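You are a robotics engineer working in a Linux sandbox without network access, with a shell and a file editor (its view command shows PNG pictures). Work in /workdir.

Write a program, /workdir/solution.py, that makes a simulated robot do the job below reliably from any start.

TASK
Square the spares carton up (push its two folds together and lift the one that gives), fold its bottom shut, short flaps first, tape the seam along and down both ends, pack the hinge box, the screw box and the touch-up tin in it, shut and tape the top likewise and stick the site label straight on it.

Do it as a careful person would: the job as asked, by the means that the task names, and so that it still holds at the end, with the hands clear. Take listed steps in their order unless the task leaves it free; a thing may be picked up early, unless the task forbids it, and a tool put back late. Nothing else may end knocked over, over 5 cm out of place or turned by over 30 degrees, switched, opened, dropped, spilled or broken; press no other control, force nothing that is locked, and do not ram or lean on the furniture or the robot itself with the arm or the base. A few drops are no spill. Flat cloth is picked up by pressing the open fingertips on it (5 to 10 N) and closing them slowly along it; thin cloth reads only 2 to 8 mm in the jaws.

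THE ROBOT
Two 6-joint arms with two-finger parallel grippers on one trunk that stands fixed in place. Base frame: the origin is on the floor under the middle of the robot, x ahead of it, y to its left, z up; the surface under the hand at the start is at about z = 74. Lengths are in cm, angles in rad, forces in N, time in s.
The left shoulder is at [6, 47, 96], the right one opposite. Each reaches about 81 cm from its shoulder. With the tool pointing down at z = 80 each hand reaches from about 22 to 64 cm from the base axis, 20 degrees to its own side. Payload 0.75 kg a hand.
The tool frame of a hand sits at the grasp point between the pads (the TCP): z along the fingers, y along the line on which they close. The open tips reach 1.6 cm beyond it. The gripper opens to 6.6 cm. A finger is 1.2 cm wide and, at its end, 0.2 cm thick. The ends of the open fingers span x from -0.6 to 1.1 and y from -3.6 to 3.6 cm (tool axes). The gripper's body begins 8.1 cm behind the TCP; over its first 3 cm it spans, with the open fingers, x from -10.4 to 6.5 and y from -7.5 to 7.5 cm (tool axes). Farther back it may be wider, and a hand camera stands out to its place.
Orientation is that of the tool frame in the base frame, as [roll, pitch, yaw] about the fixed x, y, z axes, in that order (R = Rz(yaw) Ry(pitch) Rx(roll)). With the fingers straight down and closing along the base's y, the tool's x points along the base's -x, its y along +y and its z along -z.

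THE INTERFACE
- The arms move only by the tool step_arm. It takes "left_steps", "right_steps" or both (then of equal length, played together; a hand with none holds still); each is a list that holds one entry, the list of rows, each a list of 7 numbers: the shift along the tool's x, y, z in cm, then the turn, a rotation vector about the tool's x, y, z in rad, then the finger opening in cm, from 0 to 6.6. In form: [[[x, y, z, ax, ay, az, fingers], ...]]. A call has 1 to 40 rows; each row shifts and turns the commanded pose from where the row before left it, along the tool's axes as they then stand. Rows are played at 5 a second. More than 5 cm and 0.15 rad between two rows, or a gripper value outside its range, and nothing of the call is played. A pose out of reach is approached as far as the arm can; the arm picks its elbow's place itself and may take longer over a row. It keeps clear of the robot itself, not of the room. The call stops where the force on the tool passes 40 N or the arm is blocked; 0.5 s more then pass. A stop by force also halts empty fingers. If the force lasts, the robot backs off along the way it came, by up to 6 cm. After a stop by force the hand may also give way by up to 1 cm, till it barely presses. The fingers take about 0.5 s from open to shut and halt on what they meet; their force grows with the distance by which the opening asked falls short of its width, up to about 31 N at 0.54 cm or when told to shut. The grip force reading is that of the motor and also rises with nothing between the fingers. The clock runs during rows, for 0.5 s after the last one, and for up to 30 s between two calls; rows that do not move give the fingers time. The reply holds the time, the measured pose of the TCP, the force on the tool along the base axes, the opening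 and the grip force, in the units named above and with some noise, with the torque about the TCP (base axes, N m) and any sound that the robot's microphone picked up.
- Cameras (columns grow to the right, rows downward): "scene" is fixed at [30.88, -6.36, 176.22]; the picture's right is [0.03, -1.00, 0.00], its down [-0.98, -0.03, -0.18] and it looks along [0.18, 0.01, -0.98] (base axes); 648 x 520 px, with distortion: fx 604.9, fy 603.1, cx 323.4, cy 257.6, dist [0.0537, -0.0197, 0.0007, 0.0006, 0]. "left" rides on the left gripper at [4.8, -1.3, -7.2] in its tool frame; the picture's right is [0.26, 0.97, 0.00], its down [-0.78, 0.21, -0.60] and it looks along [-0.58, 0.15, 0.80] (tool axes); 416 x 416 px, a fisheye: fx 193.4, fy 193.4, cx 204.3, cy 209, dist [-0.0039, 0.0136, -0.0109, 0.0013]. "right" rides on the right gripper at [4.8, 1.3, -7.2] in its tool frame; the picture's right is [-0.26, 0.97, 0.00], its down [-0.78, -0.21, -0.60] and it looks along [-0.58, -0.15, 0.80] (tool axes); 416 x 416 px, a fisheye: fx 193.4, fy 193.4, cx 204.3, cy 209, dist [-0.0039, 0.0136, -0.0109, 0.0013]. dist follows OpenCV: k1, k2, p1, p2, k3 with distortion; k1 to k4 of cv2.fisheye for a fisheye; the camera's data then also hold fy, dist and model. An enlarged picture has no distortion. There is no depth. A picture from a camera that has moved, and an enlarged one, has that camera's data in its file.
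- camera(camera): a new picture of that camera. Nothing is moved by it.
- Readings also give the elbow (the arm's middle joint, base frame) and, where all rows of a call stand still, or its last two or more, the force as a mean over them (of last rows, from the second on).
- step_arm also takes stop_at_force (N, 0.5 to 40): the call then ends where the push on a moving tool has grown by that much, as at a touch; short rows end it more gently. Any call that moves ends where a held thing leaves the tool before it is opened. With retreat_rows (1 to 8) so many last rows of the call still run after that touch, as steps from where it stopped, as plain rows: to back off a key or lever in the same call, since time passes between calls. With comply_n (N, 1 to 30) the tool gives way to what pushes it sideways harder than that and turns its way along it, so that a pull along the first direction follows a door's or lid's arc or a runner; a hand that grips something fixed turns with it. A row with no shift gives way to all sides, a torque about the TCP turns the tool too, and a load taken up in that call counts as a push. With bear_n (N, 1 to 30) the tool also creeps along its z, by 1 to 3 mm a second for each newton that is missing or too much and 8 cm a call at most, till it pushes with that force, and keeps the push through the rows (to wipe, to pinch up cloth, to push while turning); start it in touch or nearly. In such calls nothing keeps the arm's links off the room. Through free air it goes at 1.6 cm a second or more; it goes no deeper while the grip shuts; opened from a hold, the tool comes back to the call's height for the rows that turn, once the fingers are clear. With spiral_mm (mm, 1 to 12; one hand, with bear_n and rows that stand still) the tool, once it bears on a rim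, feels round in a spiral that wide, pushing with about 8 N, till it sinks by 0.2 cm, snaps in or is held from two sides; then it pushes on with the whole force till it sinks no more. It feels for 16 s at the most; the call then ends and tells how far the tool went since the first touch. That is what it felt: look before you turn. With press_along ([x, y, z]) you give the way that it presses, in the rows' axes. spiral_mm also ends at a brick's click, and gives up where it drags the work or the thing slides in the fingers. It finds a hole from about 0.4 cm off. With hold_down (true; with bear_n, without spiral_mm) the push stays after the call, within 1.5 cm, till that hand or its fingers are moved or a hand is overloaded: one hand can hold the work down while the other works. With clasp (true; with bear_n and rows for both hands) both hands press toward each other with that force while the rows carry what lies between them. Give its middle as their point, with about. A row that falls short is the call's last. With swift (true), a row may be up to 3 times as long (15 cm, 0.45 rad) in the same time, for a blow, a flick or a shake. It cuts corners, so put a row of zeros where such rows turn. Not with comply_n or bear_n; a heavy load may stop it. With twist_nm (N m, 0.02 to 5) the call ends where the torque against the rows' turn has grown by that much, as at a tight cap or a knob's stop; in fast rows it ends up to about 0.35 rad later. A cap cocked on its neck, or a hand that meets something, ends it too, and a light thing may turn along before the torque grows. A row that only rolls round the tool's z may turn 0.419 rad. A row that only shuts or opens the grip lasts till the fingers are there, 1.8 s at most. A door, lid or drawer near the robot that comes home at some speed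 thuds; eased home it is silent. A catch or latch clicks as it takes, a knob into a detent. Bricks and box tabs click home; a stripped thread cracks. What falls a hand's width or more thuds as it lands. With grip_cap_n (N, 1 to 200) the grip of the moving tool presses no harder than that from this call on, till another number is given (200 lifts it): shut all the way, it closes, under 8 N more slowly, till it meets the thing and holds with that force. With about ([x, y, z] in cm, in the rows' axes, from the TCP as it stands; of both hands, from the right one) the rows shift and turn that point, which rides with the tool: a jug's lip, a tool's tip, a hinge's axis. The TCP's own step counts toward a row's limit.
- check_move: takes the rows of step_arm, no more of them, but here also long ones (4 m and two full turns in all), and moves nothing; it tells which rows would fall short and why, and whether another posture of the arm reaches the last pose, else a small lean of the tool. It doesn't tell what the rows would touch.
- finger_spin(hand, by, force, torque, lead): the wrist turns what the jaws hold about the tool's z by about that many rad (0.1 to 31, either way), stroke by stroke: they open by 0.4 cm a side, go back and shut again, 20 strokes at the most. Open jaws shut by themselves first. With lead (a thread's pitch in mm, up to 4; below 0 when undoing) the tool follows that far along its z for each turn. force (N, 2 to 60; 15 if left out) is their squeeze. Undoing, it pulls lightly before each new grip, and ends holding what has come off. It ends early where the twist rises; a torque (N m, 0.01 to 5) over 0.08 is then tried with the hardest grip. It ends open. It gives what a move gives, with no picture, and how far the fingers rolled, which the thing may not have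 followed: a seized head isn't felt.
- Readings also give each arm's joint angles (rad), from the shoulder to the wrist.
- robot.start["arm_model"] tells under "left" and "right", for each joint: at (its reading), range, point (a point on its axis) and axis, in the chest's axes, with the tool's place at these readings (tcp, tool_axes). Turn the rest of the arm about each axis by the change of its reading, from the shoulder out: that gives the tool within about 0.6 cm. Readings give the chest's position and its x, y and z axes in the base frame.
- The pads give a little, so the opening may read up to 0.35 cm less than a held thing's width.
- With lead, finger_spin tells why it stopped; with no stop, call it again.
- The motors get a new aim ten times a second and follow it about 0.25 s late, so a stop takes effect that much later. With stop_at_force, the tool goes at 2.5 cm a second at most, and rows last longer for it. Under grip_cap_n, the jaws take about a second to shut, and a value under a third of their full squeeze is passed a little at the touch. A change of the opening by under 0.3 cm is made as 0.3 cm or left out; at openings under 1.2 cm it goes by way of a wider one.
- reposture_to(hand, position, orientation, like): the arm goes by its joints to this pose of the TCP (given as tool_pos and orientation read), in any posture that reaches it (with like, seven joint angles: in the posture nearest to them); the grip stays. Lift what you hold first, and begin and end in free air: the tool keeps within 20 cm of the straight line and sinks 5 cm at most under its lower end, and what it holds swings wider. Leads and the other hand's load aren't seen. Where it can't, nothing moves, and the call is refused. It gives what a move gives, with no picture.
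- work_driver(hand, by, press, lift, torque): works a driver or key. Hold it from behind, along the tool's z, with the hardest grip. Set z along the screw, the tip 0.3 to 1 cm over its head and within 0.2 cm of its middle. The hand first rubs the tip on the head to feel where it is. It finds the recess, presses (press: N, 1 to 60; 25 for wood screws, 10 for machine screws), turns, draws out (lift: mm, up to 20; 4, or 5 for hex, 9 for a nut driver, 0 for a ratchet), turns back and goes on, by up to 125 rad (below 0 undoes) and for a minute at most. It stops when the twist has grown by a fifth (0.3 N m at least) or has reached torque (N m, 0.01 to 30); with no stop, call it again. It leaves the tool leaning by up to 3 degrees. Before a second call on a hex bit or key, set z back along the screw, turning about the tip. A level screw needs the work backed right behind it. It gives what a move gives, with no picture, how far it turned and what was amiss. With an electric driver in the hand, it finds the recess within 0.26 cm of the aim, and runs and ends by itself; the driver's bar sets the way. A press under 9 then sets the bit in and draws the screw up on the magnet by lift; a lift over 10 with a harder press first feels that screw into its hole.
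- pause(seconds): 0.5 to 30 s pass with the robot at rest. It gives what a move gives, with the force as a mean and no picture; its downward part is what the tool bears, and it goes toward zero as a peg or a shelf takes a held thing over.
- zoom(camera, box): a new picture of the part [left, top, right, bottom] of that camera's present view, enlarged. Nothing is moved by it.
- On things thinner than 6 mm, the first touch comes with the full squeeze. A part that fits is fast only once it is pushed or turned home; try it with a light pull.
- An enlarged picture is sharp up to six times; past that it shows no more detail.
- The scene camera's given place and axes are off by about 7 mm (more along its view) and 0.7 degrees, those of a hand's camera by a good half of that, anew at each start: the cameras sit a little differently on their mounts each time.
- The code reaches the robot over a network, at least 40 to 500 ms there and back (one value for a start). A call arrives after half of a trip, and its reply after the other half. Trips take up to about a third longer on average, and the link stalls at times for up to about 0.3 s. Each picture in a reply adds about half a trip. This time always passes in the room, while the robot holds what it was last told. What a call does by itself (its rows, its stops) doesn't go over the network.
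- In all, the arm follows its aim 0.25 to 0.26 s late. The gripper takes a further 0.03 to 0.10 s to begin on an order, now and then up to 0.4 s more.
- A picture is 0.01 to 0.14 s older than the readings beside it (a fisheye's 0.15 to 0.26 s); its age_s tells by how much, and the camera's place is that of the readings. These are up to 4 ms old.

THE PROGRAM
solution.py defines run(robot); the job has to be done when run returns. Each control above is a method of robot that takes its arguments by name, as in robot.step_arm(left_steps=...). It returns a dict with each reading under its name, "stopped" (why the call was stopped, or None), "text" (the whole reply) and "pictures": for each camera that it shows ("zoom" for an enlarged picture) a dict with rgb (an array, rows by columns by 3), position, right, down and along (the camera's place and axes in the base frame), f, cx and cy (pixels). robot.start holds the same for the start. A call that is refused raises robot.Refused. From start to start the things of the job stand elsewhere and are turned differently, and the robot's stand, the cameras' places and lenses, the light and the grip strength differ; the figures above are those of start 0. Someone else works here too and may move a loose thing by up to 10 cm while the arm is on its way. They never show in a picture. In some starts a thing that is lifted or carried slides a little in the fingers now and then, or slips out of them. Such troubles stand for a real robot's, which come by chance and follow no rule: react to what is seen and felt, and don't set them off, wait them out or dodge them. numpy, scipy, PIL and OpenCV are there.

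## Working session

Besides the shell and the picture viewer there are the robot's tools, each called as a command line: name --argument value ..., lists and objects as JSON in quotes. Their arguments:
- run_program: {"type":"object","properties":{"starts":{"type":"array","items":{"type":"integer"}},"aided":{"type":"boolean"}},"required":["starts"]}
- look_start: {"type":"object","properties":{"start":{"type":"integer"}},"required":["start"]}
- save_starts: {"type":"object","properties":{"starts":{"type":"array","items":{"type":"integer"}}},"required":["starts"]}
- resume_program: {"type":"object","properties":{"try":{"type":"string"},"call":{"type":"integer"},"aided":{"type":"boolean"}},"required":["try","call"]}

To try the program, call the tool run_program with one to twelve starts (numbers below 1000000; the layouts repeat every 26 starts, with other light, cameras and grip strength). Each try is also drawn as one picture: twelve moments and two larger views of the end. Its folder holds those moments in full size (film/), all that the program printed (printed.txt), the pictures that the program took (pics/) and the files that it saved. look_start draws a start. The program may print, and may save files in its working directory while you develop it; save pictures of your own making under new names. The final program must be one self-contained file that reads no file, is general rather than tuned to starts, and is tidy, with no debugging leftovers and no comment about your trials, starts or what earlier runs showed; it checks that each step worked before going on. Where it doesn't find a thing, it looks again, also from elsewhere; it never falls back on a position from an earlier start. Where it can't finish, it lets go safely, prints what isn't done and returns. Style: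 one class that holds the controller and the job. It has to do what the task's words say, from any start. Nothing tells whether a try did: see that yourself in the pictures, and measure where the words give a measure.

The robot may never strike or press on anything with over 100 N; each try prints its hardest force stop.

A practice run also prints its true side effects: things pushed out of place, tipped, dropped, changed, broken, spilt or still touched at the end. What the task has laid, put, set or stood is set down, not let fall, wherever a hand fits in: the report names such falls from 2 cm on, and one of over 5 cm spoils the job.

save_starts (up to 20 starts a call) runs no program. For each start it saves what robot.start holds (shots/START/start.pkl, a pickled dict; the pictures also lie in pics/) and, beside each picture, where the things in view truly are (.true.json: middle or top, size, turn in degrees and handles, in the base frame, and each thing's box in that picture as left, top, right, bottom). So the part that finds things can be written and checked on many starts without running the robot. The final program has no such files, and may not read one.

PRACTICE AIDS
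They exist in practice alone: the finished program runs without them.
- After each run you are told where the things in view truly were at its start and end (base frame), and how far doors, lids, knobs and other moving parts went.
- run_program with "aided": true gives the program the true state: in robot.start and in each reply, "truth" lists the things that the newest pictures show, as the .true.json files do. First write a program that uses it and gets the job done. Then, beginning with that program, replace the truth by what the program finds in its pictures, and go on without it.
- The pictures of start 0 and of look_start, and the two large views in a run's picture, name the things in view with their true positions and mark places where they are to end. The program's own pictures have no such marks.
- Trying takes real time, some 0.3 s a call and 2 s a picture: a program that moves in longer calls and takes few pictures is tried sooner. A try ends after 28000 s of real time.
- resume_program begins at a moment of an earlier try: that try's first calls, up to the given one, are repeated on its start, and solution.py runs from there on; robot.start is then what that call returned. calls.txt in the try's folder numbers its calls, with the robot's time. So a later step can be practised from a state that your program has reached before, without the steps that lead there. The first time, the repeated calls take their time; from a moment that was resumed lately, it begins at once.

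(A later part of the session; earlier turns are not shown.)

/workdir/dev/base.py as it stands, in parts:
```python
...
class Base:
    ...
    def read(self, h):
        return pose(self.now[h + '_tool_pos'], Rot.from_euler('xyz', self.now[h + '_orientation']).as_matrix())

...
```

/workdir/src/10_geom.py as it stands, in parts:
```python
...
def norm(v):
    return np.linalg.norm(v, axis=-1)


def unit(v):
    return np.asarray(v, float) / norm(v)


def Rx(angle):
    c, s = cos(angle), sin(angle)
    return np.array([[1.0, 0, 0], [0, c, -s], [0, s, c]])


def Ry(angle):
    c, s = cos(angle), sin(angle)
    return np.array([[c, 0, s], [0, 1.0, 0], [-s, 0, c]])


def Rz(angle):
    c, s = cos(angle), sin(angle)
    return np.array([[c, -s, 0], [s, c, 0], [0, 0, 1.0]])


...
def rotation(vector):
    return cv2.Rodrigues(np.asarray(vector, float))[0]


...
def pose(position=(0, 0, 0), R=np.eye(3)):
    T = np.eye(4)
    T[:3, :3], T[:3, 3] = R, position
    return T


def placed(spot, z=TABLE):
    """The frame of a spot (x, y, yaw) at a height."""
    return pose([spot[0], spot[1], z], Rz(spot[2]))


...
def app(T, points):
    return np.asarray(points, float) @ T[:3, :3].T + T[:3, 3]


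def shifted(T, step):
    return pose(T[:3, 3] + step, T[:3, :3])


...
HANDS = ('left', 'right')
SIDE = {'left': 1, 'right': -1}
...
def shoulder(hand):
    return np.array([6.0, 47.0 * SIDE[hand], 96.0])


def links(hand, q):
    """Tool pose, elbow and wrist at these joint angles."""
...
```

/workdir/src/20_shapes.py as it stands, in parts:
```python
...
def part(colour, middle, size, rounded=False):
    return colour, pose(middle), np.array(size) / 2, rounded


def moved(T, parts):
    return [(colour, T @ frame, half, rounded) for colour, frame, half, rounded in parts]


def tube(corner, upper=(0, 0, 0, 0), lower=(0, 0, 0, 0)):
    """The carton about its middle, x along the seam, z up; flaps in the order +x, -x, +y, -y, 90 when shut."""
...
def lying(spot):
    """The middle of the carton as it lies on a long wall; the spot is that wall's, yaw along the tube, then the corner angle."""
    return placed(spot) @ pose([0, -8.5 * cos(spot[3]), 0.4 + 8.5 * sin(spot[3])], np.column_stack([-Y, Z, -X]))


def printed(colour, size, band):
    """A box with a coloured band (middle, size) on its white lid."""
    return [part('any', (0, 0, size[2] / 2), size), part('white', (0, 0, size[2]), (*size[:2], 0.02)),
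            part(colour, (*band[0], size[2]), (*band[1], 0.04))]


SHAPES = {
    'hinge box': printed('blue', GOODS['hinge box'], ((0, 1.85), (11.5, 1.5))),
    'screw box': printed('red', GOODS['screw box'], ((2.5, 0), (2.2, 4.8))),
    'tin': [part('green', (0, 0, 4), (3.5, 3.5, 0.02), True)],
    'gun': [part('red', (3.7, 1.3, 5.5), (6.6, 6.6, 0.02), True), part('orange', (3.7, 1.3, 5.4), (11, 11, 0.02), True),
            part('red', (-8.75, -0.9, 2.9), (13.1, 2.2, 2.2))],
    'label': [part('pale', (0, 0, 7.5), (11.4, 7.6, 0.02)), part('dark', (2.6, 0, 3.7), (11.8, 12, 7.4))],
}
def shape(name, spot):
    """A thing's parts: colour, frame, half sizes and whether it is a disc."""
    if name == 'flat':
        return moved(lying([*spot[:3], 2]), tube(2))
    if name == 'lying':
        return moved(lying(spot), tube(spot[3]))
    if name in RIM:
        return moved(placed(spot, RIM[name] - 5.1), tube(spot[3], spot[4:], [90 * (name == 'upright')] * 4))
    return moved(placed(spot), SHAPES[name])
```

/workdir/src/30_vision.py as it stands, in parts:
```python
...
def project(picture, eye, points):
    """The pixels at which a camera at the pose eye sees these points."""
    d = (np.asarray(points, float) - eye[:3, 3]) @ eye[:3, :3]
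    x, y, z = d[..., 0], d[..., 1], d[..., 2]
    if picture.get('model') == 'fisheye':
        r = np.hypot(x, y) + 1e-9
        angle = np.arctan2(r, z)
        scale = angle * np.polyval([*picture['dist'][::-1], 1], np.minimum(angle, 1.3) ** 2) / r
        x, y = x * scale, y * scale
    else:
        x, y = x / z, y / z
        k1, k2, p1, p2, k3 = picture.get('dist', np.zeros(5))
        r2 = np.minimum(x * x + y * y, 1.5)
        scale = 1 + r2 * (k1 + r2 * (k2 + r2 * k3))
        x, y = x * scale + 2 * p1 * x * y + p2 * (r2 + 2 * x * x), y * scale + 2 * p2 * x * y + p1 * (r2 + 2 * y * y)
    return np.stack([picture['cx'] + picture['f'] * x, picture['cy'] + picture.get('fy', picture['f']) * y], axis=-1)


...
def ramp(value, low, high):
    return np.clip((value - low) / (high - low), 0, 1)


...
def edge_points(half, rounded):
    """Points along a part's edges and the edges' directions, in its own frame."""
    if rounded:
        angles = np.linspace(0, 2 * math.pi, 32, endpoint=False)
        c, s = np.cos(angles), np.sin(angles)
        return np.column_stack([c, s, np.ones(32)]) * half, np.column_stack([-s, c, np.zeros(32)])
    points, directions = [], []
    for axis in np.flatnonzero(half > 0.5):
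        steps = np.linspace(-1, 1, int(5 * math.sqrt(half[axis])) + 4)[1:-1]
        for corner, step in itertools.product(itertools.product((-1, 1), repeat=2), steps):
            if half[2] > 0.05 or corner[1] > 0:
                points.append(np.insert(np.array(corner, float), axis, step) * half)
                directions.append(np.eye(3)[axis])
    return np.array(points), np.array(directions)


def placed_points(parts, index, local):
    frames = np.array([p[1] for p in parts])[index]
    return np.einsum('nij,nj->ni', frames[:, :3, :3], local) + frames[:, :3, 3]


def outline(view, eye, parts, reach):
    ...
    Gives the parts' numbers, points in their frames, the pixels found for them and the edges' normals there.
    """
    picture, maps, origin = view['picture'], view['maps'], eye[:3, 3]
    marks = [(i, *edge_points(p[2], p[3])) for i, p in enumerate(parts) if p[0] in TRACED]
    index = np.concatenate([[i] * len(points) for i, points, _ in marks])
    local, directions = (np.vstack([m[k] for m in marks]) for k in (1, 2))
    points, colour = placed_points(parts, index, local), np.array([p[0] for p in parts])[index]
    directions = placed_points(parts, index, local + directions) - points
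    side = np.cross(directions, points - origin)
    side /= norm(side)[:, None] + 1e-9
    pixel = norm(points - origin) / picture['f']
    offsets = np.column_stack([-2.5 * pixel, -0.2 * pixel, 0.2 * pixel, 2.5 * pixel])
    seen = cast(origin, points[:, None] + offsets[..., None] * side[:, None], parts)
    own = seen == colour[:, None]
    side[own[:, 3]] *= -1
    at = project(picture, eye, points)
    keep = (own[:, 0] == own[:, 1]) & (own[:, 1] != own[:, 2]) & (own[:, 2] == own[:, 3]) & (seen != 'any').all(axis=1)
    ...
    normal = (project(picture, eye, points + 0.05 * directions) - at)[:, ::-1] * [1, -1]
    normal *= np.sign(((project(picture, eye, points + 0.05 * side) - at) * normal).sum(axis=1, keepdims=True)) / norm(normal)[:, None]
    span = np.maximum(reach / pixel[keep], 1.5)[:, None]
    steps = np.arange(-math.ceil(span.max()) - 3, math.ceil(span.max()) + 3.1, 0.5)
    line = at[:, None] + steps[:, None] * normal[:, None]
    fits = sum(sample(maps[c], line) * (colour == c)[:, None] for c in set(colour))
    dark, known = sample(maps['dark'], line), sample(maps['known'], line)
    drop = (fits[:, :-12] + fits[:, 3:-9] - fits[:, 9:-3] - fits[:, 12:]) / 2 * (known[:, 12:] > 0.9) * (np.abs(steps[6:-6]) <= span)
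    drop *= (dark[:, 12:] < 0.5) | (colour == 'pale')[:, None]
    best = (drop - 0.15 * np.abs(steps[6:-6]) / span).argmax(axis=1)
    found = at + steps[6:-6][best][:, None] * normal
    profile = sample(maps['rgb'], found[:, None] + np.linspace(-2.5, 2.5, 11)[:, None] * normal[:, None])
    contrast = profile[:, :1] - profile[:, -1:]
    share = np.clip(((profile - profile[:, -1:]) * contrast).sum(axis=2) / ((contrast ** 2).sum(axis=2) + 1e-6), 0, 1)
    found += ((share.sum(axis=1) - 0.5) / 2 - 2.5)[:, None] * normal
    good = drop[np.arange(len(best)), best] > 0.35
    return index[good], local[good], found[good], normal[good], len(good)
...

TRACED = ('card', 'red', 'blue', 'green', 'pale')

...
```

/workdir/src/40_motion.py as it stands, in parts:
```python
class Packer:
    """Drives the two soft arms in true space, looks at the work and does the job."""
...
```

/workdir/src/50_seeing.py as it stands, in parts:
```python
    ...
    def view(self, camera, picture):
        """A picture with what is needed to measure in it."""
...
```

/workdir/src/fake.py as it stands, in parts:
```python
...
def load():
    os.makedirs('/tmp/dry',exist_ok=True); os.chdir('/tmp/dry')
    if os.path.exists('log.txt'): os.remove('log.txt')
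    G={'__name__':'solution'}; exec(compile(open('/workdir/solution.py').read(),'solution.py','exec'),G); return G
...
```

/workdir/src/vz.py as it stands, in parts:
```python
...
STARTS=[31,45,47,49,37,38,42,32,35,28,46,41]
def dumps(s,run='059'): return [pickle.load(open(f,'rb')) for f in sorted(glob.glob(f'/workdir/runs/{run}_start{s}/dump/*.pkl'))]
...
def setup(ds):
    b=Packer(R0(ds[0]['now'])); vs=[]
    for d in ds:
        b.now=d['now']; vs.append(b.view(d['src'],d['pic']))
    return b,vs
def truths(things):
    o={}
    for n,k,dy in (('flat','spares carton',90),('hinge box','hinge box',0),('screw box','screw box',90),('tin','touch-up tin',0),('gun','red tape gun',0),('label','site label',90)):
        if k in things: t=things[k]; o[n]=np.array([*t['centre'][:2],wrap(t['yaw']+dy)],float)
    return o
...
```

View /tmp/a.png

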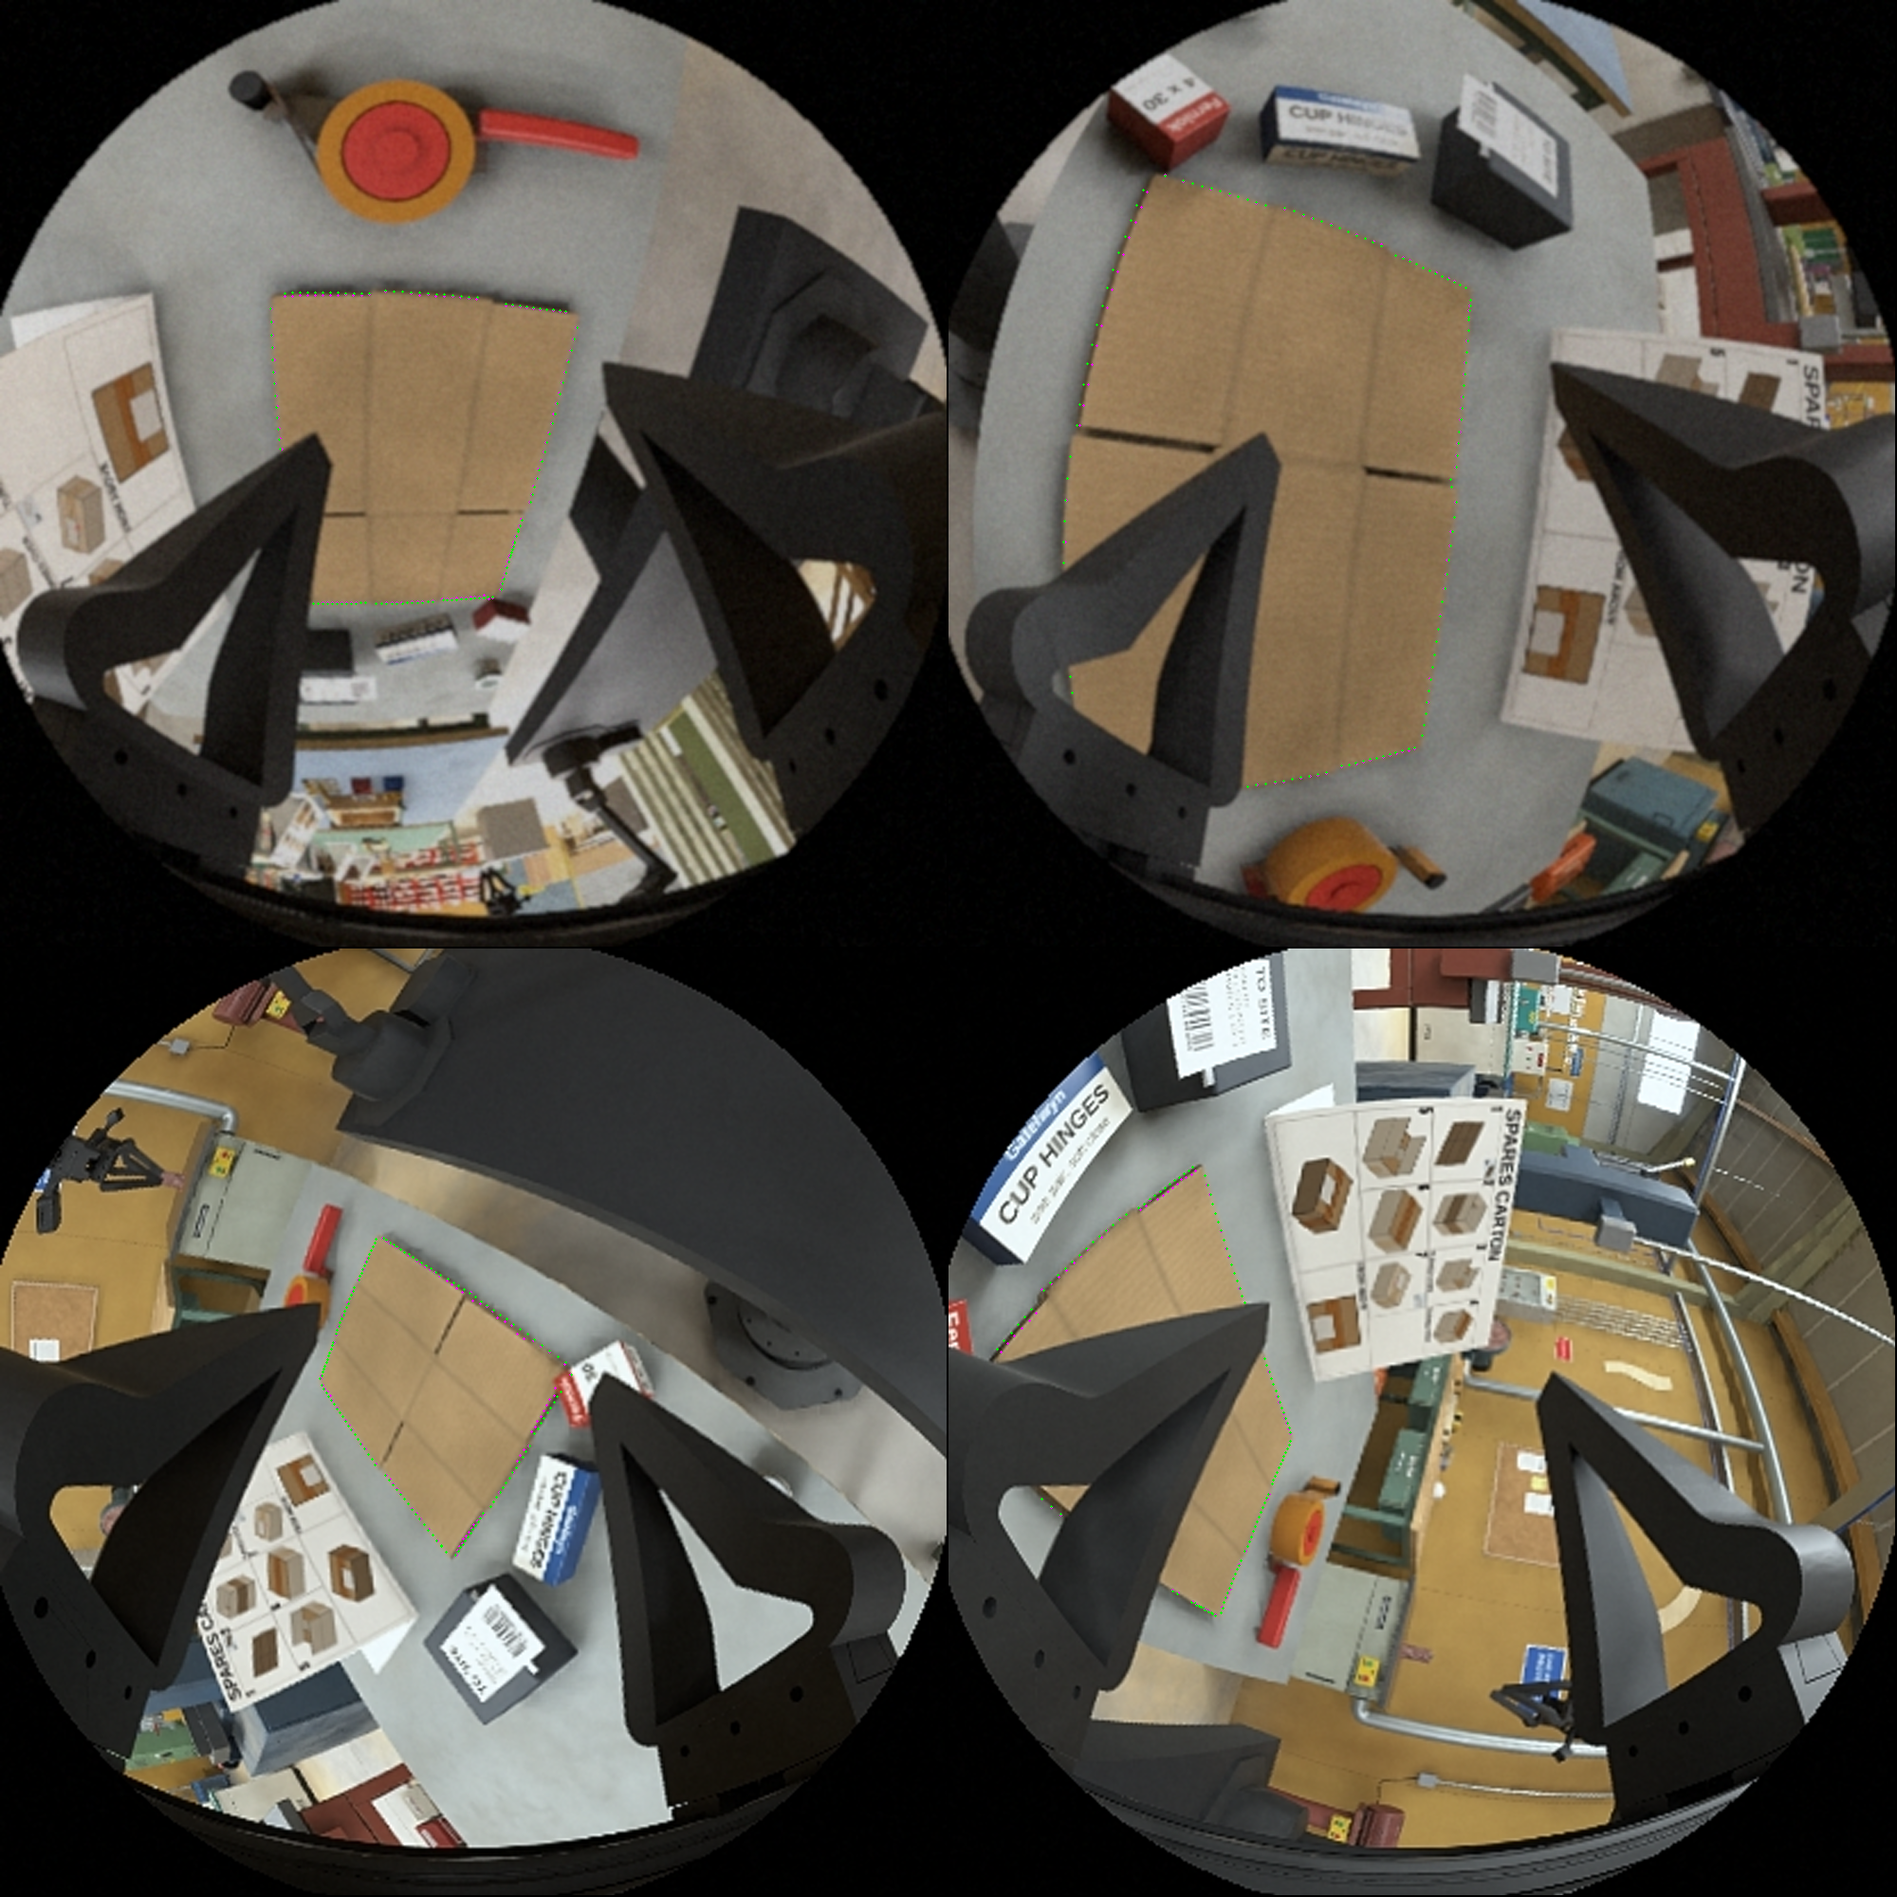

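```bash
cd /workdir/src; python3 - <<'E'
import re
s=open('30_vision.py').read()
s=s.replace("""    if picture.get('model') == 'fisheye':
        rows,""","""    maps['face'] = maps['card'] * ramp(light, 0.45, 0.75)
    if picture.get('model') == 'fisheye':
        rows,""").replace("TRACED = ('card',","TRACED = ('card', 'face',")
s=s.replace("drop *= (dark[:, 12:] < 0.5) | (colour == 'pale')[:, None]","drop *= (np.minimum(dark[:, 12:], dark[:, 9:-3]) < 0.5) | (colour == 'pale')[:, None]")
open('30_vision.py','w').write(s)
E
cat > /tmp/v5.py <<'E'
exec(open('/workdir/src/vz.py').read())
shape0=shape
def shape(name,s):
    if name!='flat': return shape0(name,s)
    d=np.r_[s[3:],np.zeros(7)][:7]
    ul,us,vl,vlf,vr,vrf,dz=np.array([13.7,13.3,12,11.7,-29,-28.7,0])+d
    tilt=pose([0,-5,1.4+dz],Rx(-2))
    P=[part('face',(0,(vr-5)/2,1.4+dz),(10.1,-5-vr,0.02)),part('face',(0,(vrf-5)/2,1.4+dz),(2*ul,-5-vrf,0.02))]+moved(tilt,[part('face',(0,(vl+5)/2,0),(9.4,vl+5,0.02)),part('face',(0,(vlf+5)/2,0),(2*us,vlf+5,0.02))])
    return moved(placed(s),P)
out=[]
for s in STARTS:
    ds=dumps(s); b,vs=setup(ds); tr=truths(ds[-1]['things']); b.errors,sp=pickle.load(open(f'/tmp/cal{s}.pkl','rb'))
    cal=[v for v in vs if v['camera']=='right'][:9]+[v for v in vs if v['camera']=='left'][:9]+vs[:1]
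    SPOT_SPREAD=np.r_[.03,.03,.3,[.5]*7]
    sp2,sh2=b.fit(cal,{'flat':np.r_[tr['flat'],np.zeros(7)]},(1.2,.7,.4,.3),True)
    print(s,sp2['flat'][:3]-tr['flat'],sp2['flat'][3:],f"{sh2['flat']:.2f} med {np.median(abs(b.last['miss']*b.last['noise'])):.2f}",np.degrees(b.errors['right'][:6]).round(1),np.degrees(b.errors['left'][:6]).round(1),b.errors['right'][6:9],b.errors['left'][6:9])
    out.append(sp2['flat'][3:])
print(np.mean(out,0),np.std(out,0))
E
python3 /tmp/v5.py
```

```text
31 [-0.02 -0.   -0.53] [ 0.    0.   -0.04 -0.17 -0.21 -0.17  0.01] 0.82 med 0.18 [-0.7 -0.2 -0.2  0.7  1.3  0.5] [ 0.9 -0.  -0.3 -1.5 -0.3 -1. ] [0.14 0.55 0.46] [ 0.41 -0.14 -0.15]
45 [ 0.06 -0.01  0.09] [ 0.    0.    0.16  0.04  0.12  0.11 -0.11] 0.75 med 0.25 [-0.4 -0.5  0.7  1.6 -1.2  0.5] [-0.2 -0.3 -0.1  2.  -1.1  4.3] [-0.32  0.28  0.15] [ 0.14 -0.02 -0.21]
47 [0.07 0.   0.21] [0.   0.   0.21 0.14 0.12 0.14 0.11] 0.81 med 0.20 [ 0.8 -0.2 -0.2 -1.1 -0.6  2.8] [ 1.1 -0.  -0.  -3.4 -0.5 -2.6] [ 0.11 -0.03  0.07] [ 0.21 -0.03 -0.18]
49 [0.01 0.01 0.51] [ 0.    0.    0.55  0.54  0.48  0.45 -0.04] 0.76 med 0.20 [ 1.5  0.1 -0.2 -2.7 -1.1 -3.8] [ 0.4  0.2  0.2 -4.2  2.2 -1.6] [-0.21  0.41  0.17] [-0.05  0.11  0.24]
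37 [ 0.08 -0.    0.16] [ 0.    0.    0.49  0.38  0.46  0.48 -0.11] 0.74 med 0.27 [-0.2 -0.3  0.4  2.5 -2.2  0.8] [-0.2  0.2 -0.1  0.5 -0.3  2.6] [0.24 0.25 0.06] [ 0.24 -0.01 -0.7 ]
38 [-0.07 -0.01 -0.6 ] [ 0.    0.   -0.39 -0.55 -0.75 -0.68 -0.49] 0.77 med 0.23 [-0.6  0.4 -0.3 -0.9  2.1  2.7] [-0.3  0.1 -0.1  2.1  0.1 -3. ] [-0.25 -0.04 -0.08] [ 0.31  0.21 -0.78]
42 [ 0.05  0.04 -0.05] [ 0.    0.   -0.07 -0.12 -0.16 -0.13 -0.28] 0.74 med 0.25 [-2.2  0.1 -0.2  6.3 -0.1  3.6] [ 0.3  0.2 -0.2 -0.5 -0.3 -1.1] [-0.15 -0.04  0.38] [-0.28 -0.07 -0.29]
32 [0.02 0.02 0.17] [ 0.    0.    0.47  0.23  0.25  0.28 -0.14] 0.62 med 0.25 [ 2.   0.4  0.5 -2.7 -4.3  3.1] [ 1.   0.3  0.  -4.   0.9  1.2] [-0.14  0.56 -1.21] [ 0.37  0.2  -1.24]
35 [0.03 0.   0.53] [ 0.    0.    0.43  0.4   0.36  0.34 -0.18] 0.82 med 0.18 [ 0.7 -0.1  0.2 -0.4 -1.9  0.2] [-0.5 -0.1  0.2  0.2  0.7 -1.1] [ 0.07  0.3  -0.79] [ 0.58 -0.16 -0.23]
28 [ 0.02 -0.   -1.21] [ 0.    0.   -0.19 -0.28 -0.31 -0.32 -0.25] 0.78 med 0.23 [-1.5 -0.2  0.1  2.1  1.4 -1.6] [ 1.3  0.3 -0.1 -0.9 -2.9  2.8] [-0.14  0.09  0.45] [ 0.49 -0.13 -1.36]
46 [ 0.03 -0.01 -0.82] [ 0.    0.   -0.4  -0.55 -0.44 -0.48  0.25] 0.83 med 0.21 [-1.5 -0.9  0.5  1.9  1.5 -1.5] [ 0.4 -0.3 -0.5  2.  -1.4 -0.9] [-0.25  0.36 -0.05] [ 0.11 -0.04  0.23]
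41 [0.05 0.02 0.48] [ 0.    0.    0.61  0.55  0.57  0.52 -0.22] 0.80 med 0.22 [-0.  -0.2  0.3  2.2 -2.  -0.1] [-0.6 -0.1  0.1  0.4  1.4  0.8] [0.14 0.3  0.13] [0.12 0.15 0.49]
[ 0.    0.    0.15  0.05  0.04  0.05 -0.12] [0.   0.   0.35 0.37 0.4  0.38 0.18]
```

```bash
cd /workdir/src; python3 - <<'E'
s=open('30_vision.py').read()
s=s.replace("np.column_stack([c, s, np.ones(32)]) * half,","np.column_stack([c, s, np.ones(32)]),").replace("axis, step) * half)","axis, step))")
s=s.replace("""    frames = np.array([p[1] for p in parts])[index]
    return np.einsum('nij,nj->ni', frames[:, :3, :3], local)""","""    frames, halves = (np.array([p[k] for p in parts])[index] for k in (1, 2))
    return np.einsum('nij,nj->ni', frames[:, :3, :3], local * halves)""").replace("in its own frame.","in its own frame and in half sizes.")
s=s.replace("    side = np.cross(directions, points - origin)","    directions /= norm(directions)[:, None]\n    side = np.cross(directions, points - origin)")
open('30_vision.py','w').write(s)
E
cat > /tmp/v5.py <<'E'
exec(open('/workdir/src/vz.py').read())
shape0=shape
def shape(name,s):
    d=np.r_[s[3:],np.zeros(7)][:7]
    if name=='flat':
        ul,us,vlf,vr,vrf,dz,dl=np.array([13.7,13.3,11.7,-29,-28.7,0,0])+d; vl=12
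        tilt=pose([0,-5,1.4+dz],Rx(-2+dl*3))
        P=[part('face',(0,(vr-5)/2,1.4+dz),(10.1,-5-vr,0.02)),part('face',(0,(vrf-5)/2,1.4+dz),(2*ul,-5-vrf,0.02))]+moved(tilt,[part('face',(0,(vl+5)/2,0),(9.4,vl+5,0.02)),part('face',(0,(vlf+5)/2,0),(2*us,vlf+5,0.02))])
    elif name=='hinge box': P=printed('blue',(11.5,5.2,3.6+d[2]),((0,1.85-d[0]/2),(11.5+d[1],1.5+d[0])))
    elif name=='screw box': P=printed('red',(7.2,4.8,3.8+d[2]),((2.5-d[0]/2,0),(2.2+d[0],4.8+d[1])))
    elif name=='tin': P=[part('green',(0,0,4+d[1]),(3.5+d[0],3.5+d[0],0.02),True)]
    elif name=='gun': P=[part('red',(3.7,1.3,5.5+d[1]),(6.6+d[0],6.6+d[0],0.02),True),part('orange',(3.7,1.3,5.3+d[1]),(11,11,0.02),True),part('red',(-8.75+d[2]/2,-0.9,2.9+d[3]),(13.1-d[2],2.2+d[4],2.2+d[5]))]
    elif name=='label': P=[part('pale',(0,0,7.5+d[2]),(11.4+d[0],7.6+d[1],0.02)),part('dark',(2.6,0,3.7+d[2]),(11.8,12,7.4))]
    return moved(placed(s),P)
out={}
for s in STARTS[int(sys.argv[1])::2]:
    ds=dumps(s); b,vs=setup(ds); tr=truths(ds[-1]['things']); b.errors,sp=pickle.load(open(f'/tmp/cal{s}.pkl','rb'))
    SPOT_SPREAD=np.r_[3,3,10,[.5]*7]
    sp,sh=b.fit(vs,{**tr,'flat':sp['flat']},(1.5,1,.7),True)
    sp2,sh2=b.fit(vs,{n:np.r_[t,np.zeros(7)] for n,t in sp.items()},(.7,.4,.3),True)
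    print(s,*[f'{n[:3]} {(sp2[n][:3]-tr[n]).round(1)} {sh2[n]:.1f}' for n in tr],f"med {np.median(abs(b.last['miss']*b.last['noise'])):.2f}")
    for n in tr: out.setdefault(n,[]).append(sp2[n][3:])
    pickle.dump((b.errors,{n:v[:3] for n,v in sp2.items()}),open(f'/tmp/cal2{s}.pkl','wb'))
for n,o in out.items(): print(n,np.mean(o,0),np.std(o,0))
E
export OMP_NUM_THREADS=1; python3 /tmp/v5.py 0 >/tmp/o0 & python3 /tmp/v5.py 1 > /tmp/o1; wait; cat /tmp/o0 /tmp/o1
```

```text
31 fla [-0.2 -0.  -0.5] 0.8 hin [-0.1 -0.3 -0.3] 0.6 scr [ 0.  -0.2 -0.2] 0.8 tin [ 0.1 -0.2  0. ] 0.6 gun [-0.5 -0.7  2.3] 0.7 lab [-0.1 -0.3 -0.6] 0.6 med 0.24
47 fla [0.4 0.3 0.2] 0.8 hin [0.3 0.2 0. ] 0.6 scr [ 0.3  0.2 -0.5] 0.7 tin [ 0.3  0.2 -0. ] 0.5 gun [ 0.5 -0.3  2.2] 0.7 lab [0.3 0.3 0.3] 0.6 med 0.22
37 fla [0.6 0.4 0.2] 0.8 hin [0.5 0.2 0.6] 0.7 scr [0.4 0.2 0.3] 0.8 tin [ 0.4  0.2 -0. ] 0.6 gun [ 0.6 -0.1  2.1] 0.7 lab [0.4 0.3 0.4] 0.6 med 0.24
42 fla [0.4 0.3 0.1] 0.8 hin [ 0.2  0.1 -0.2] 0.7 scr [0.3 0.2 0.2] 0.8 tin [0.3 0.2 0. ] 0.7 gun [0.4 0.  1.9] 0.7 lab [0.1 0.2 0.4] 0.6 med 0.24
35 fla [0.3 0.5 0.6] 0.8 hin [-0.1  0.3  0.5] 0.8 scr [-0.2  0.3  0.1] 0.8 tin [-0.2  0.2  0. ] 0.6 gun [ 0.5 -0.1  2.6] 0.6 lab [-0.1  0.4  0.6] 0.7 med 0.19
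46 fla [ 0.2 -0.6 -1. ] 0.8 hin [ 0.4 -0.8 -1. ] 0.7 scr [ 0.4 -0.6 -1.5] 0.6 tin [ 0.7 -0.8  0. ] 0.6 gun [-0.7 -1.1  1.2] 0.7 lab [ 0.4 -1.  -1. ] 0.7 med 0.23
flat [-0.07 -0.04 -0.14 -0.03 -0.04 -0.06  0.03] [0.03 0.03 0.04 0.09 0.09 0.12 0.08]
hinge box [-0.08 -0.04  0.08  0.    0.    0.    0.  ] [0.02 0.02 0.15 0.   0.   0.   0.  ]
screw box [-0.17 -0.02  0.08  0.    0.    0.    0.  ] [0.01 0.06 0.08 0.   0.   0.   0.  ]
tin [0.04 0.16 0.   0.   0.   0.   0.  ] [0.02 0.12 0.   0.   0.   0.   0.  ]
gun [ 0.97  0.09  0.18 -0.02 -0.14  1.02  0.  ] [0.03 0.17 0.05 0.16 0.12 0.07 0.  ]
label [0.26 0.09 0.16 0.   0.   0.   0.  ] [0.05 0.01 0.17 0.   0.   0.   0.  ]
45 fla [ 0.5 -0.  -0.1] 0.8 hin [ 0.5 -0.2  0.2] 0.6 scr [ 0.5 -0.2 -1. ] 0.6 tin [ 0.5 -0.1  0.1] 0.9 gun [ 0.1 -0.5  1.4] 0.6 lab [ 0.5 -0.2 -0.4] 0.7 med 0.25
49 fla [0.3 1.1 0.9] 0.8 hin [-0.4  0.9  1.3] 0.8 scr [-0.2  0.7  1.3] 0.8 tin [-0.4  0.8 -0. ] 0.7 gun [0.9 0.5 2.6] 0.7 lab [-0.3  1.2  1.1] 0.6 med 0.26
38 fla [-0.7 -0.4 -0.3] 0.8 hin [-0.5 -0.4 -0.6] 0.6 scr [-0.4 -0.5 -0.8] 0.6 tin [-0.3 -0.6 -0. ] 0.3 gun [-1.1 -0.8  1.5] 0.7 lab [-0.5 -0.6 -0.6] 0.6 med 0.25
32 fla [0.9 0.9 1.2] 0.7 hin [0.3 1.  0.8] 0.6 scr [0.5 0.9 1. ] 0.7 tin [ 0.2  0.8 -0.1] 0.7 gun [1.9 0.3 3.1] 0.5 lab [0.5 1.4 1.5] 0.6 med 0.28
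28 fla [ 0.1 -0.4 -1.4] 0.8 hin [ 0.9 -0.5 -1. ] 0.7 scr [ 0.6 -0.4 -1. ] 0.6 tin [ 0.4 -0.8  0. ] 0.4 gun [-0.3 -1.1  0.4] 0.7 lab [ 0.6 -0.8 -1.1] 0.6 med 0.25
41 fla [0.1 0.7 0.7] 0.8 hin [-0.1  0.4  1.2] 0.6 scr [-0.3  0.4  0.3] 0.8 tin [-0.1  0.3 -0. ] 0.7 gun [0.8 0.2 2.2] 0.7 lab [-0.2  0.7  0.8] 0.6 med 0.24
flat [-0.06 -0.03 -0.15 -0.1  -0.1  -0.27  0.06] [0.02 0.04 0.03 0.11 0.08 0.13 0.1 ]
hinge box [-0.09 -0.07 -0.1   0.    0.    0.    0.  ] [0.03 0.06 0.15 0.   0.   0.   0.  ]
screw box [-0.17 -0.02 -0.14  0.    0.    0.    0.  ] [0.03 0.05 0.13 0.   0.   0.   0.  ]
tin [ 0.02 -0.08  0.    0.    0.    0.    0.  ] [0.04 0.14 0.   0.   0.   0.   0.  ]
gun [ 0.95 -0.14  0.19 -0.2  -0.17  1.05  0.  ] [0.04 0.12 0.02 0.14 0.1  0.15 0.  ]
label [ 0.23  0.11 -0.05  0.    0.    0.    0.  ] [0.06 0.04 0.2  0.   0.   0.   0.  ]
```

```bash
cd /workdir/src; python3 - <<'E'
s=open('20_shapes.py').read()
s=s.replace("((0, 1.85), (11.5, 1.5))","((0, 1.89), (11.45, 1.42))").replace("((2.5, 0), (2.2, 4.8))","((2.59, 0), (2.03, 4.8))")
s=s.replace("""    'tin': [part('green', (0, 0, 4), (3.5, 3.5, 0.02), True)],""","""    'tin': [part('green', (0, 0, 4), (3.53, 3.53, 0.02), True)],""")
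s=s.replace("(6.6, 6.6, 0.02)","(7.56, 7.56, 0.02)").replace("part('red', (-8.75, -0.9, 2.9), (13.1, 2.2, 2.2))","part('red', (-8.65, -0.9, 2.8), (12.9, 2.05, 3.2))")
s=s.replace("(11.4, 7.6, 0.02)","(11.5, 7.7, 0.02)")
s=s.replace("SHAPES = {\n","""SHAPES = {
    'flat': [part('face', (0, -17, 1.35), (10.1, 24, 0.02)), part('face', (0, -16.85, 1.35), (27.3, 23.7, 0.02))]
    + moved(pose([0, -5, 1.35], Rx(-2)), [part('face', (0, 8.5, 0), (9.4, 17, 0.02)), part('face', (0, 8.3, 0), (26.55, 16.6, 0.02))]),
""")
s=s.replace("""    if name == 'flat':
        return moved(lying([*spot[:3], 2]), tube(2))
""","")
open('20_shapes.py','w').write(s)
E
cat > /tmp/v6.py <<'E'
exec(open('/workdir/src/vz.py').read())
def torque(h,q):
    T,e,w=links(h,q); S=shoulder(h); m=-SIDE[h]; a=np.degrees(q)
    R1=Rz(m*a[0]); R3=R1@Ry(a[1]+a[2]); R4=R3@Rz(m*a[3])
    ax=[Z*m,R1[:,1],R1[:,1],R3[:,2]*m,R4[:,1],T[:3,2]*m]; pt=[S,S,e,w,w,w]
    ms=[(0.8,S+0.7*(e-S),1),(0.6,e+0.55*(w-e),2),(0.7,app(T,[-1,0,-11]),5)]
    return np.array([sum(np.cross(c-pt[j],-Z*9.81*mm)@ax[j] for mm,c,k in ms if k>=j) for j in range(6)])/100
def eye(self,view,error=None):
    e=self.errors[view['camera']] if error is None else error
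    T=view['mount']@pose(e[-6:-3],rotation(e[-3:]))
    if 'motors' not in view: return T
    h=view['camera']
    if 'tq' not in view: view['tq']=torque(h,view['motors'])
    A,el,wr=links(h,view['motors']+e[:6]+e[13:19]*view['tq']+e[19:25]*(view['motors']-[0.8,0.3,1.5,0,1.3,0])); S=shoulder(h)
    A=shifted(A,e[11]*unit(el-S)+e[12]*unit(wr-el))
    return pose(S+e[6:9],rotation([e[9],e[10],0]))@pose(-S)@A@T
Packer.eye=eye
for s in [int(a) for a in sys.argv[1:]]:
    ds=dumps(s); b,vs=setup(ds); tr=truths(ds[-1]['things']); err,sp=pickle.load(open(f'/tmp/cal2{s}.pkl','rb'))
    for tag,t,r,l,f,g in (('none',0,0,0,0,0),('base',1,0,0,0,0),('tilt',1,.01,0,0,0),('links',1,0,.5,0,0),('flex',1,0,0,.01,0),('gain',1,0,0,0,.01)):
        ERROR_SPREAD=ERROR_SPREAD[0],np.r_[[.04]*6,[t]*3,[r]*2,[l]*2,[f]*6,[g]*6,[.3,.3,.5],[.006]*3]+1e-7
        b.errors={k:(np.r_[v[:6],np.zeros(19),v[6:]] if k!='scene' else v.copy()) for k,v in err.items()}
        sp2,sh2=b.fit(vs,sp,(.7,.4,.3),True)
        m=b.last['miss']
        print(s,tag,(sp2['flat']-tr['flat']),(sp2['gun']-tr['gun']),f"cost {np.log1p(m**2).mean():.3f} n {len(m)}",*[np.r_[b.errors[h][6:9],(b.errors[h][9:25]*np.r_[57,57,1,1,[1000]*12])[ERROR_SPREAD[1][9:25]>1e-5]].round(1) for h in HANDS])
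E
export OMP_NUM_THREADS=1; python3 /tmp/v6.py 46 49 >/tmp/o0 & python3 /tmp/v6.py 32 38 > /tmp/o1; wait; cat /tmp/o0 /tmp/o1
```

```text
46 none [ 0.22 -0.79 -1.08] [-0.65 -1.27  0.69] cost 0.548 n 5298 [-0.  0. -0.] [ 0. -0.  0.]
46 base [ 0.19 -0.25 -0.45] [-0.2  -0.78  1.28] cost 0.503 n 5311 [-0.5  0.1 -0.5] [ 0.5 -0.1  0.2]
46 tilt [ 0.09 -0.25 -0.37] [-0.25 -0.81  1.42] cost 0.443 n 5306 [-0.5  0.1 -0.2 -0.2  0.4] [ 0.3 -0.2  0.1  0.1 -0.2]
46 links [ 0.19 -0.24 -0.46] [-0.22 -0.75  1.22] cost 0.495 n 5322 [-0.5  0.1 -0.4 -0.1  0. ] [ 0.5 -0.1  0.2 -0.2 -0. ]
46 flex [ 0.18 -0.23 -0.46] [-0.22 -0.75  1.31] cost 0.490 n 5322 [-0.5  0.1 -0.5  0.   0.  -3.8  0.7  5.5 -1.7] [ 0.5 -0.1  0.   0.   0.4 -0.8 -0.9 -1.2  1.5]
46 gain [ 0.21 -0.28 -0.45] [-0.19 -0.79  1.26] cost 0.494 n 5320 [-0.6  0.2 -0.4 -3.1 -1.1  1.1  0.4  0.7  0.2] [ 0.5 -0.1  0.1 -0.3  0.9 -1.2  0.3  0.1  0.7]
49 none [0.21 1.08 0.96] [0.9  0.52 2.73] cost 0.555 n 5000 [ 0. -0.  0.] [-0.  0.  0.]
49 base [-0.21  0.78  0.41] [0.08 0.28 2.18] cost 0.501 n 5003 [ 0.2 -0.1  0.1] [-0.6  0.3  0. ]
49 tilt [-0.19  0.78  0.36] [0.08 0.26 2.03] cost 0.465 n 5005 [ 0.1 -0.2  0.1  0.4 -0.2] [-0.6  0.4 -0.  -0.2  0.1]
49 links [-0.19  0.77  0.4 ] [0.08 0.26 2.16] cost 0.496 n 4997 [0.1 0.  0.2 0.1 0.1] [-0.6  0.4  0.   0.   0. ]
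49 flex [-0.18  0.74  0.37] [0.08 0.25 2.07] cost 0.450 n 5002 [ 0.1 -0.1  0.3  0.  -1.   4.3  2.2 -4.5 -4.5] [-0.6  0.3  0.1  0.  -0.6  1.   4.3 -1.3  1.4]
49 gain [-0.22  0.82  0.38] [0.04 0.31 2.09] cost 0.448 n 4997 [ 0.1 -0.1  0.2  5.6 -2.1  0.5 -1.   1.4 -0.9] [-0.7  0.4  0.1 -0.3 -1.6  1.  -1.8  0.1  0.3]
32 none [0.84 0.81 1.12] [1.79 0.32 3.17] cost 0.576 n 4746 [ 0. -0.  0.] [-0.  0.  0.]
32 base [0.27 0.62 0.39] [0.67 0.12 2.3 ] cost 0.539 n 4756 [0.2 0.1 0.1] [-1.   0.4  0.5]
32 tilt [0.44 0.62 0.41] [0.81 0.17 2.17] cost 0.476 n 4781 [0.3 0.  0.2 0.2 0. ] [-1.   0.7 -0.  -0.7 -0.4]
32 links [0.29 0.63 0.36] [0.67 0.19 2.35] cost 0.530 n 4756 [ 0.3  0.1  0.1  0.1 -0. ] [-0.9  0.5  0.6 -0.3 -0.1]
32 flex [0.28 0.65 0.34] [0.66 0.24 2.35] cost 0.514 n 4763 [ 0.3  0.1  0.3  0.   0.2  2.2  6.2  1.6 -1.7] [-0.9  0.6  0.7  0.   0.5  0.3 14.   1.2  3. ]
32 gain [0.28 0.65 0.35] [0.64 0.23 2.18] cost 0.515 n 4760 [ 0.3  0.1  0.2  1.3  0.  -0.7 -1.5 -0.1 -0.4] [-0.9  0.6  0.5  2.   0.5 -2.7 -4.4  0.3 -0.5]
38 none [-0.65 -0.49 -0.39] [-1.1  -0.95  1.48] cost 0.518 n 4983 [0. 0. 0.] [ 0. -0.  0.]
38 base [-0.48 -0.   -0.49] [-1.01 -0.48  1.4 ] cost 0.514 n 4982 [0.3 0.7 0.1] [0.1 0.5 0.2]
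38 tilt [-0.33 -0.03 -0.49] [-0.89 -0.5   1.28] cost 0.488 n 4985 [ 0.4  0.7 -0.2 -0.3 -0.5] [ 0.1  0.5 -0.   0.  -0.3]
38 links [-0.5  -0.01 -0.5 ] [-1.05 -0.46  1.39] cost 0.502 n 4982 [0.1 0.8 0.3 0.  0.2] [ 0.2  0.5  0.3 -0.2 -0. ]
38 flex [-0.45 -0.02 -0.52] [-1.01 -0.49  1.35] cost 0.495 n 4973 [ 0.3  0.7  0.2  0.  -0.5 -0.5 -3.6  0.8 -4.6] [ 0.2  0.6 -0.1  0.   0.9 -1.2 -2.1 -2.2 -0.3]
38 gain [-0.5   0.   -0.52] [-1.04 -0.46  1.36] cost 0.499 n 4972 [ 0.2  0.7  0.2  1.1  0.1  2.2  0.8  1.2 -0.3] [ 0.2  0.6 -0.  -0.4  4.4  0.3  0.1  0.9 -0. ]
```

```bash
cd /workdir/src; sed -i "s/for tag,t,r,l,f,g in (.*):/for tag,t,r,l,f,g in (('tilt',.5,.007,0,0,0),('links',.5,.007,.5,0,0),('flex',.5,.007,0,.01,0),('gain',.5,.007,0,0,.01)):/" /tmp/v6.py; sed -i "s/(sp2\['flat'\]-tr\['flat'\]),(sp2\['gun'\]-tr\['gun'\]),//; s/np.r_\[b.errors\[h\]\[6:9\],(b/np.r_[(b/" /tmp/v6.py
export OMP_NUM_THREADS=1; python3 /tmp/v6.py 46 49 45 >/tmp/o0 & python3 /tmp/v6.py 32 38 28 > /tmp/o1; wait; cat /tmp/o0 /tmp/o1
```

```text
46 tilt cost 0.444 n 5304 [-0.2  0.4] [ 0.1 -0.2]
46 links cost 0.437 n 5298 [-0.2  0.4  0.   0.1] [ 0.  -0.2 -0.1 -0. ]
46 flex cost 0.435 n 5312 [-0.2  0.4  0.  -0.4 -1.8  1.   3.5 -0.2] [ 0.  -0.1  0.   0.2 -0.7 -0.4 -0.7  1.3]
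46 gain cost 0.436 n 5301 [-0.2  0.4  0.3 -0.2  1.6  0.3  1.   0.1] [ 0.1 -0.2 -0.7 -1.1 -1.4 -0.  -0.2  0.8]
49 tilt cost 0.465 n 5006 [ 0.4 -0.2] [-0.2  0.1]
49 links cost 0.466 n 5008 [ 0.4 -0.2  0.1  0.1] [-0.2  0.1  0.   0. ]
49 flex cost 0.430 n 5011 [ 0.1 -0.3  0.  -0.8  4.3  1.3 -4.5 -6.8] [-0.1  0.   0.  -0.3  1.   3.3 -0.9  2.1]
49 gain cost 0.431 n 5007 [ 0.1 -0.3  5.1 -1.8 -0.7 -1.   1.2 -1. ] [-0.1  0.   0.2  0.7  1.4 -1.4  0.3  0.5]
45 tilt cost 0.485 n 4982 [-0.4  0.3] [ 0.  -0.1]
45 links cost 0.484 n 4987 [-0.4  0.3  0.1  0. ] [ 0.1 -0.1 -0.   0. ]
45 flex cost 0.479 n 4975 [-0.3  0.3  0.   0.4 -0.3  0.2  0.8  0.7] [ 0.1 -0.1  0.  -0.4  1.6  4.4  5.  -0.5]
45 gain cost 0.475 n 4980 [-0.3  0.3  0.8  2.3  0.5  0.1  0.  -0.1] [ 0.1 -0.1  1.5 -2.9 -1.8 -1.7 -1.7  0.4]
32 tilt cost 0.480 n 4771 [0.2 0. ] [-0.6 -0.4]
32 links cost 0.476 n 4764 [ 0.2  0.   0.1 -0.1] [-0.6 -0.3 -0.1 -0. ]
32 flex cost 0.452 n 4765 [-0.1 -0.2  0.   0.1  2.   7.4  1.6 -2. ] [-0.4 -0.6  0.  -0.3 -1.  12.6  9.6  4.9]
32 gain cost 0.467 n 4769 [ 0.1 -0.1  1.1  0.6 -0.2 -1.4  0.2 -0.5] [-0.5 -0.5  1.7  2.  -0.2 -3.2 -0.3  0.4]
38 tilt cost 0.488 n 4981 [-0.3 -0.4] [ 0.  -0.3]
38 links cost 0.480 n 4985 [-0.3 -0.4  0.   0.1] [ 0.1 -0.3 -0.2 -0. ]
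38 flex cost 0.477 n 4977 [-0.4 -0.5  0.  -0.5  0.2  1.   1.4 -3.2] [ 0.  -0.3  0.   0.7 -0.6  1.9 -0.6  0.3]
38 gain cost 0.473 n 4978 [-0.4 -0.5  1.5 -1.8  0.  -0.4  0.3 -0.5] [ 0.1 -0.4 -1.2  0.7 -1.1 -0.5 -0.1  0.1]
28 tilt cost 0.475 n 4298 [-0.2 -0.1] [ 0.3 -0.1]
28 links cost 0.473 n 4302 [-0.2 -0.1 -0.   0.1] [ 0.3 -0.1  0.   0. ]
28 flex cost 0.470 n 4300 [-0.2 -0.1  0.  -0.1 -0.6  1.3 -0.3 -8.6] [ 0.2 -0.1  0.  -0.1 -0.1 -1.3 -0.6  0.8]
28 gain cost 0.457 n 4301 [-0.3 -0.2  3.1  2.7  1.7 -0.6  2.5  0.1] [ 0.2 -0.1  1.4  2.3  0.9  0.2 -1.2  0.4]
```

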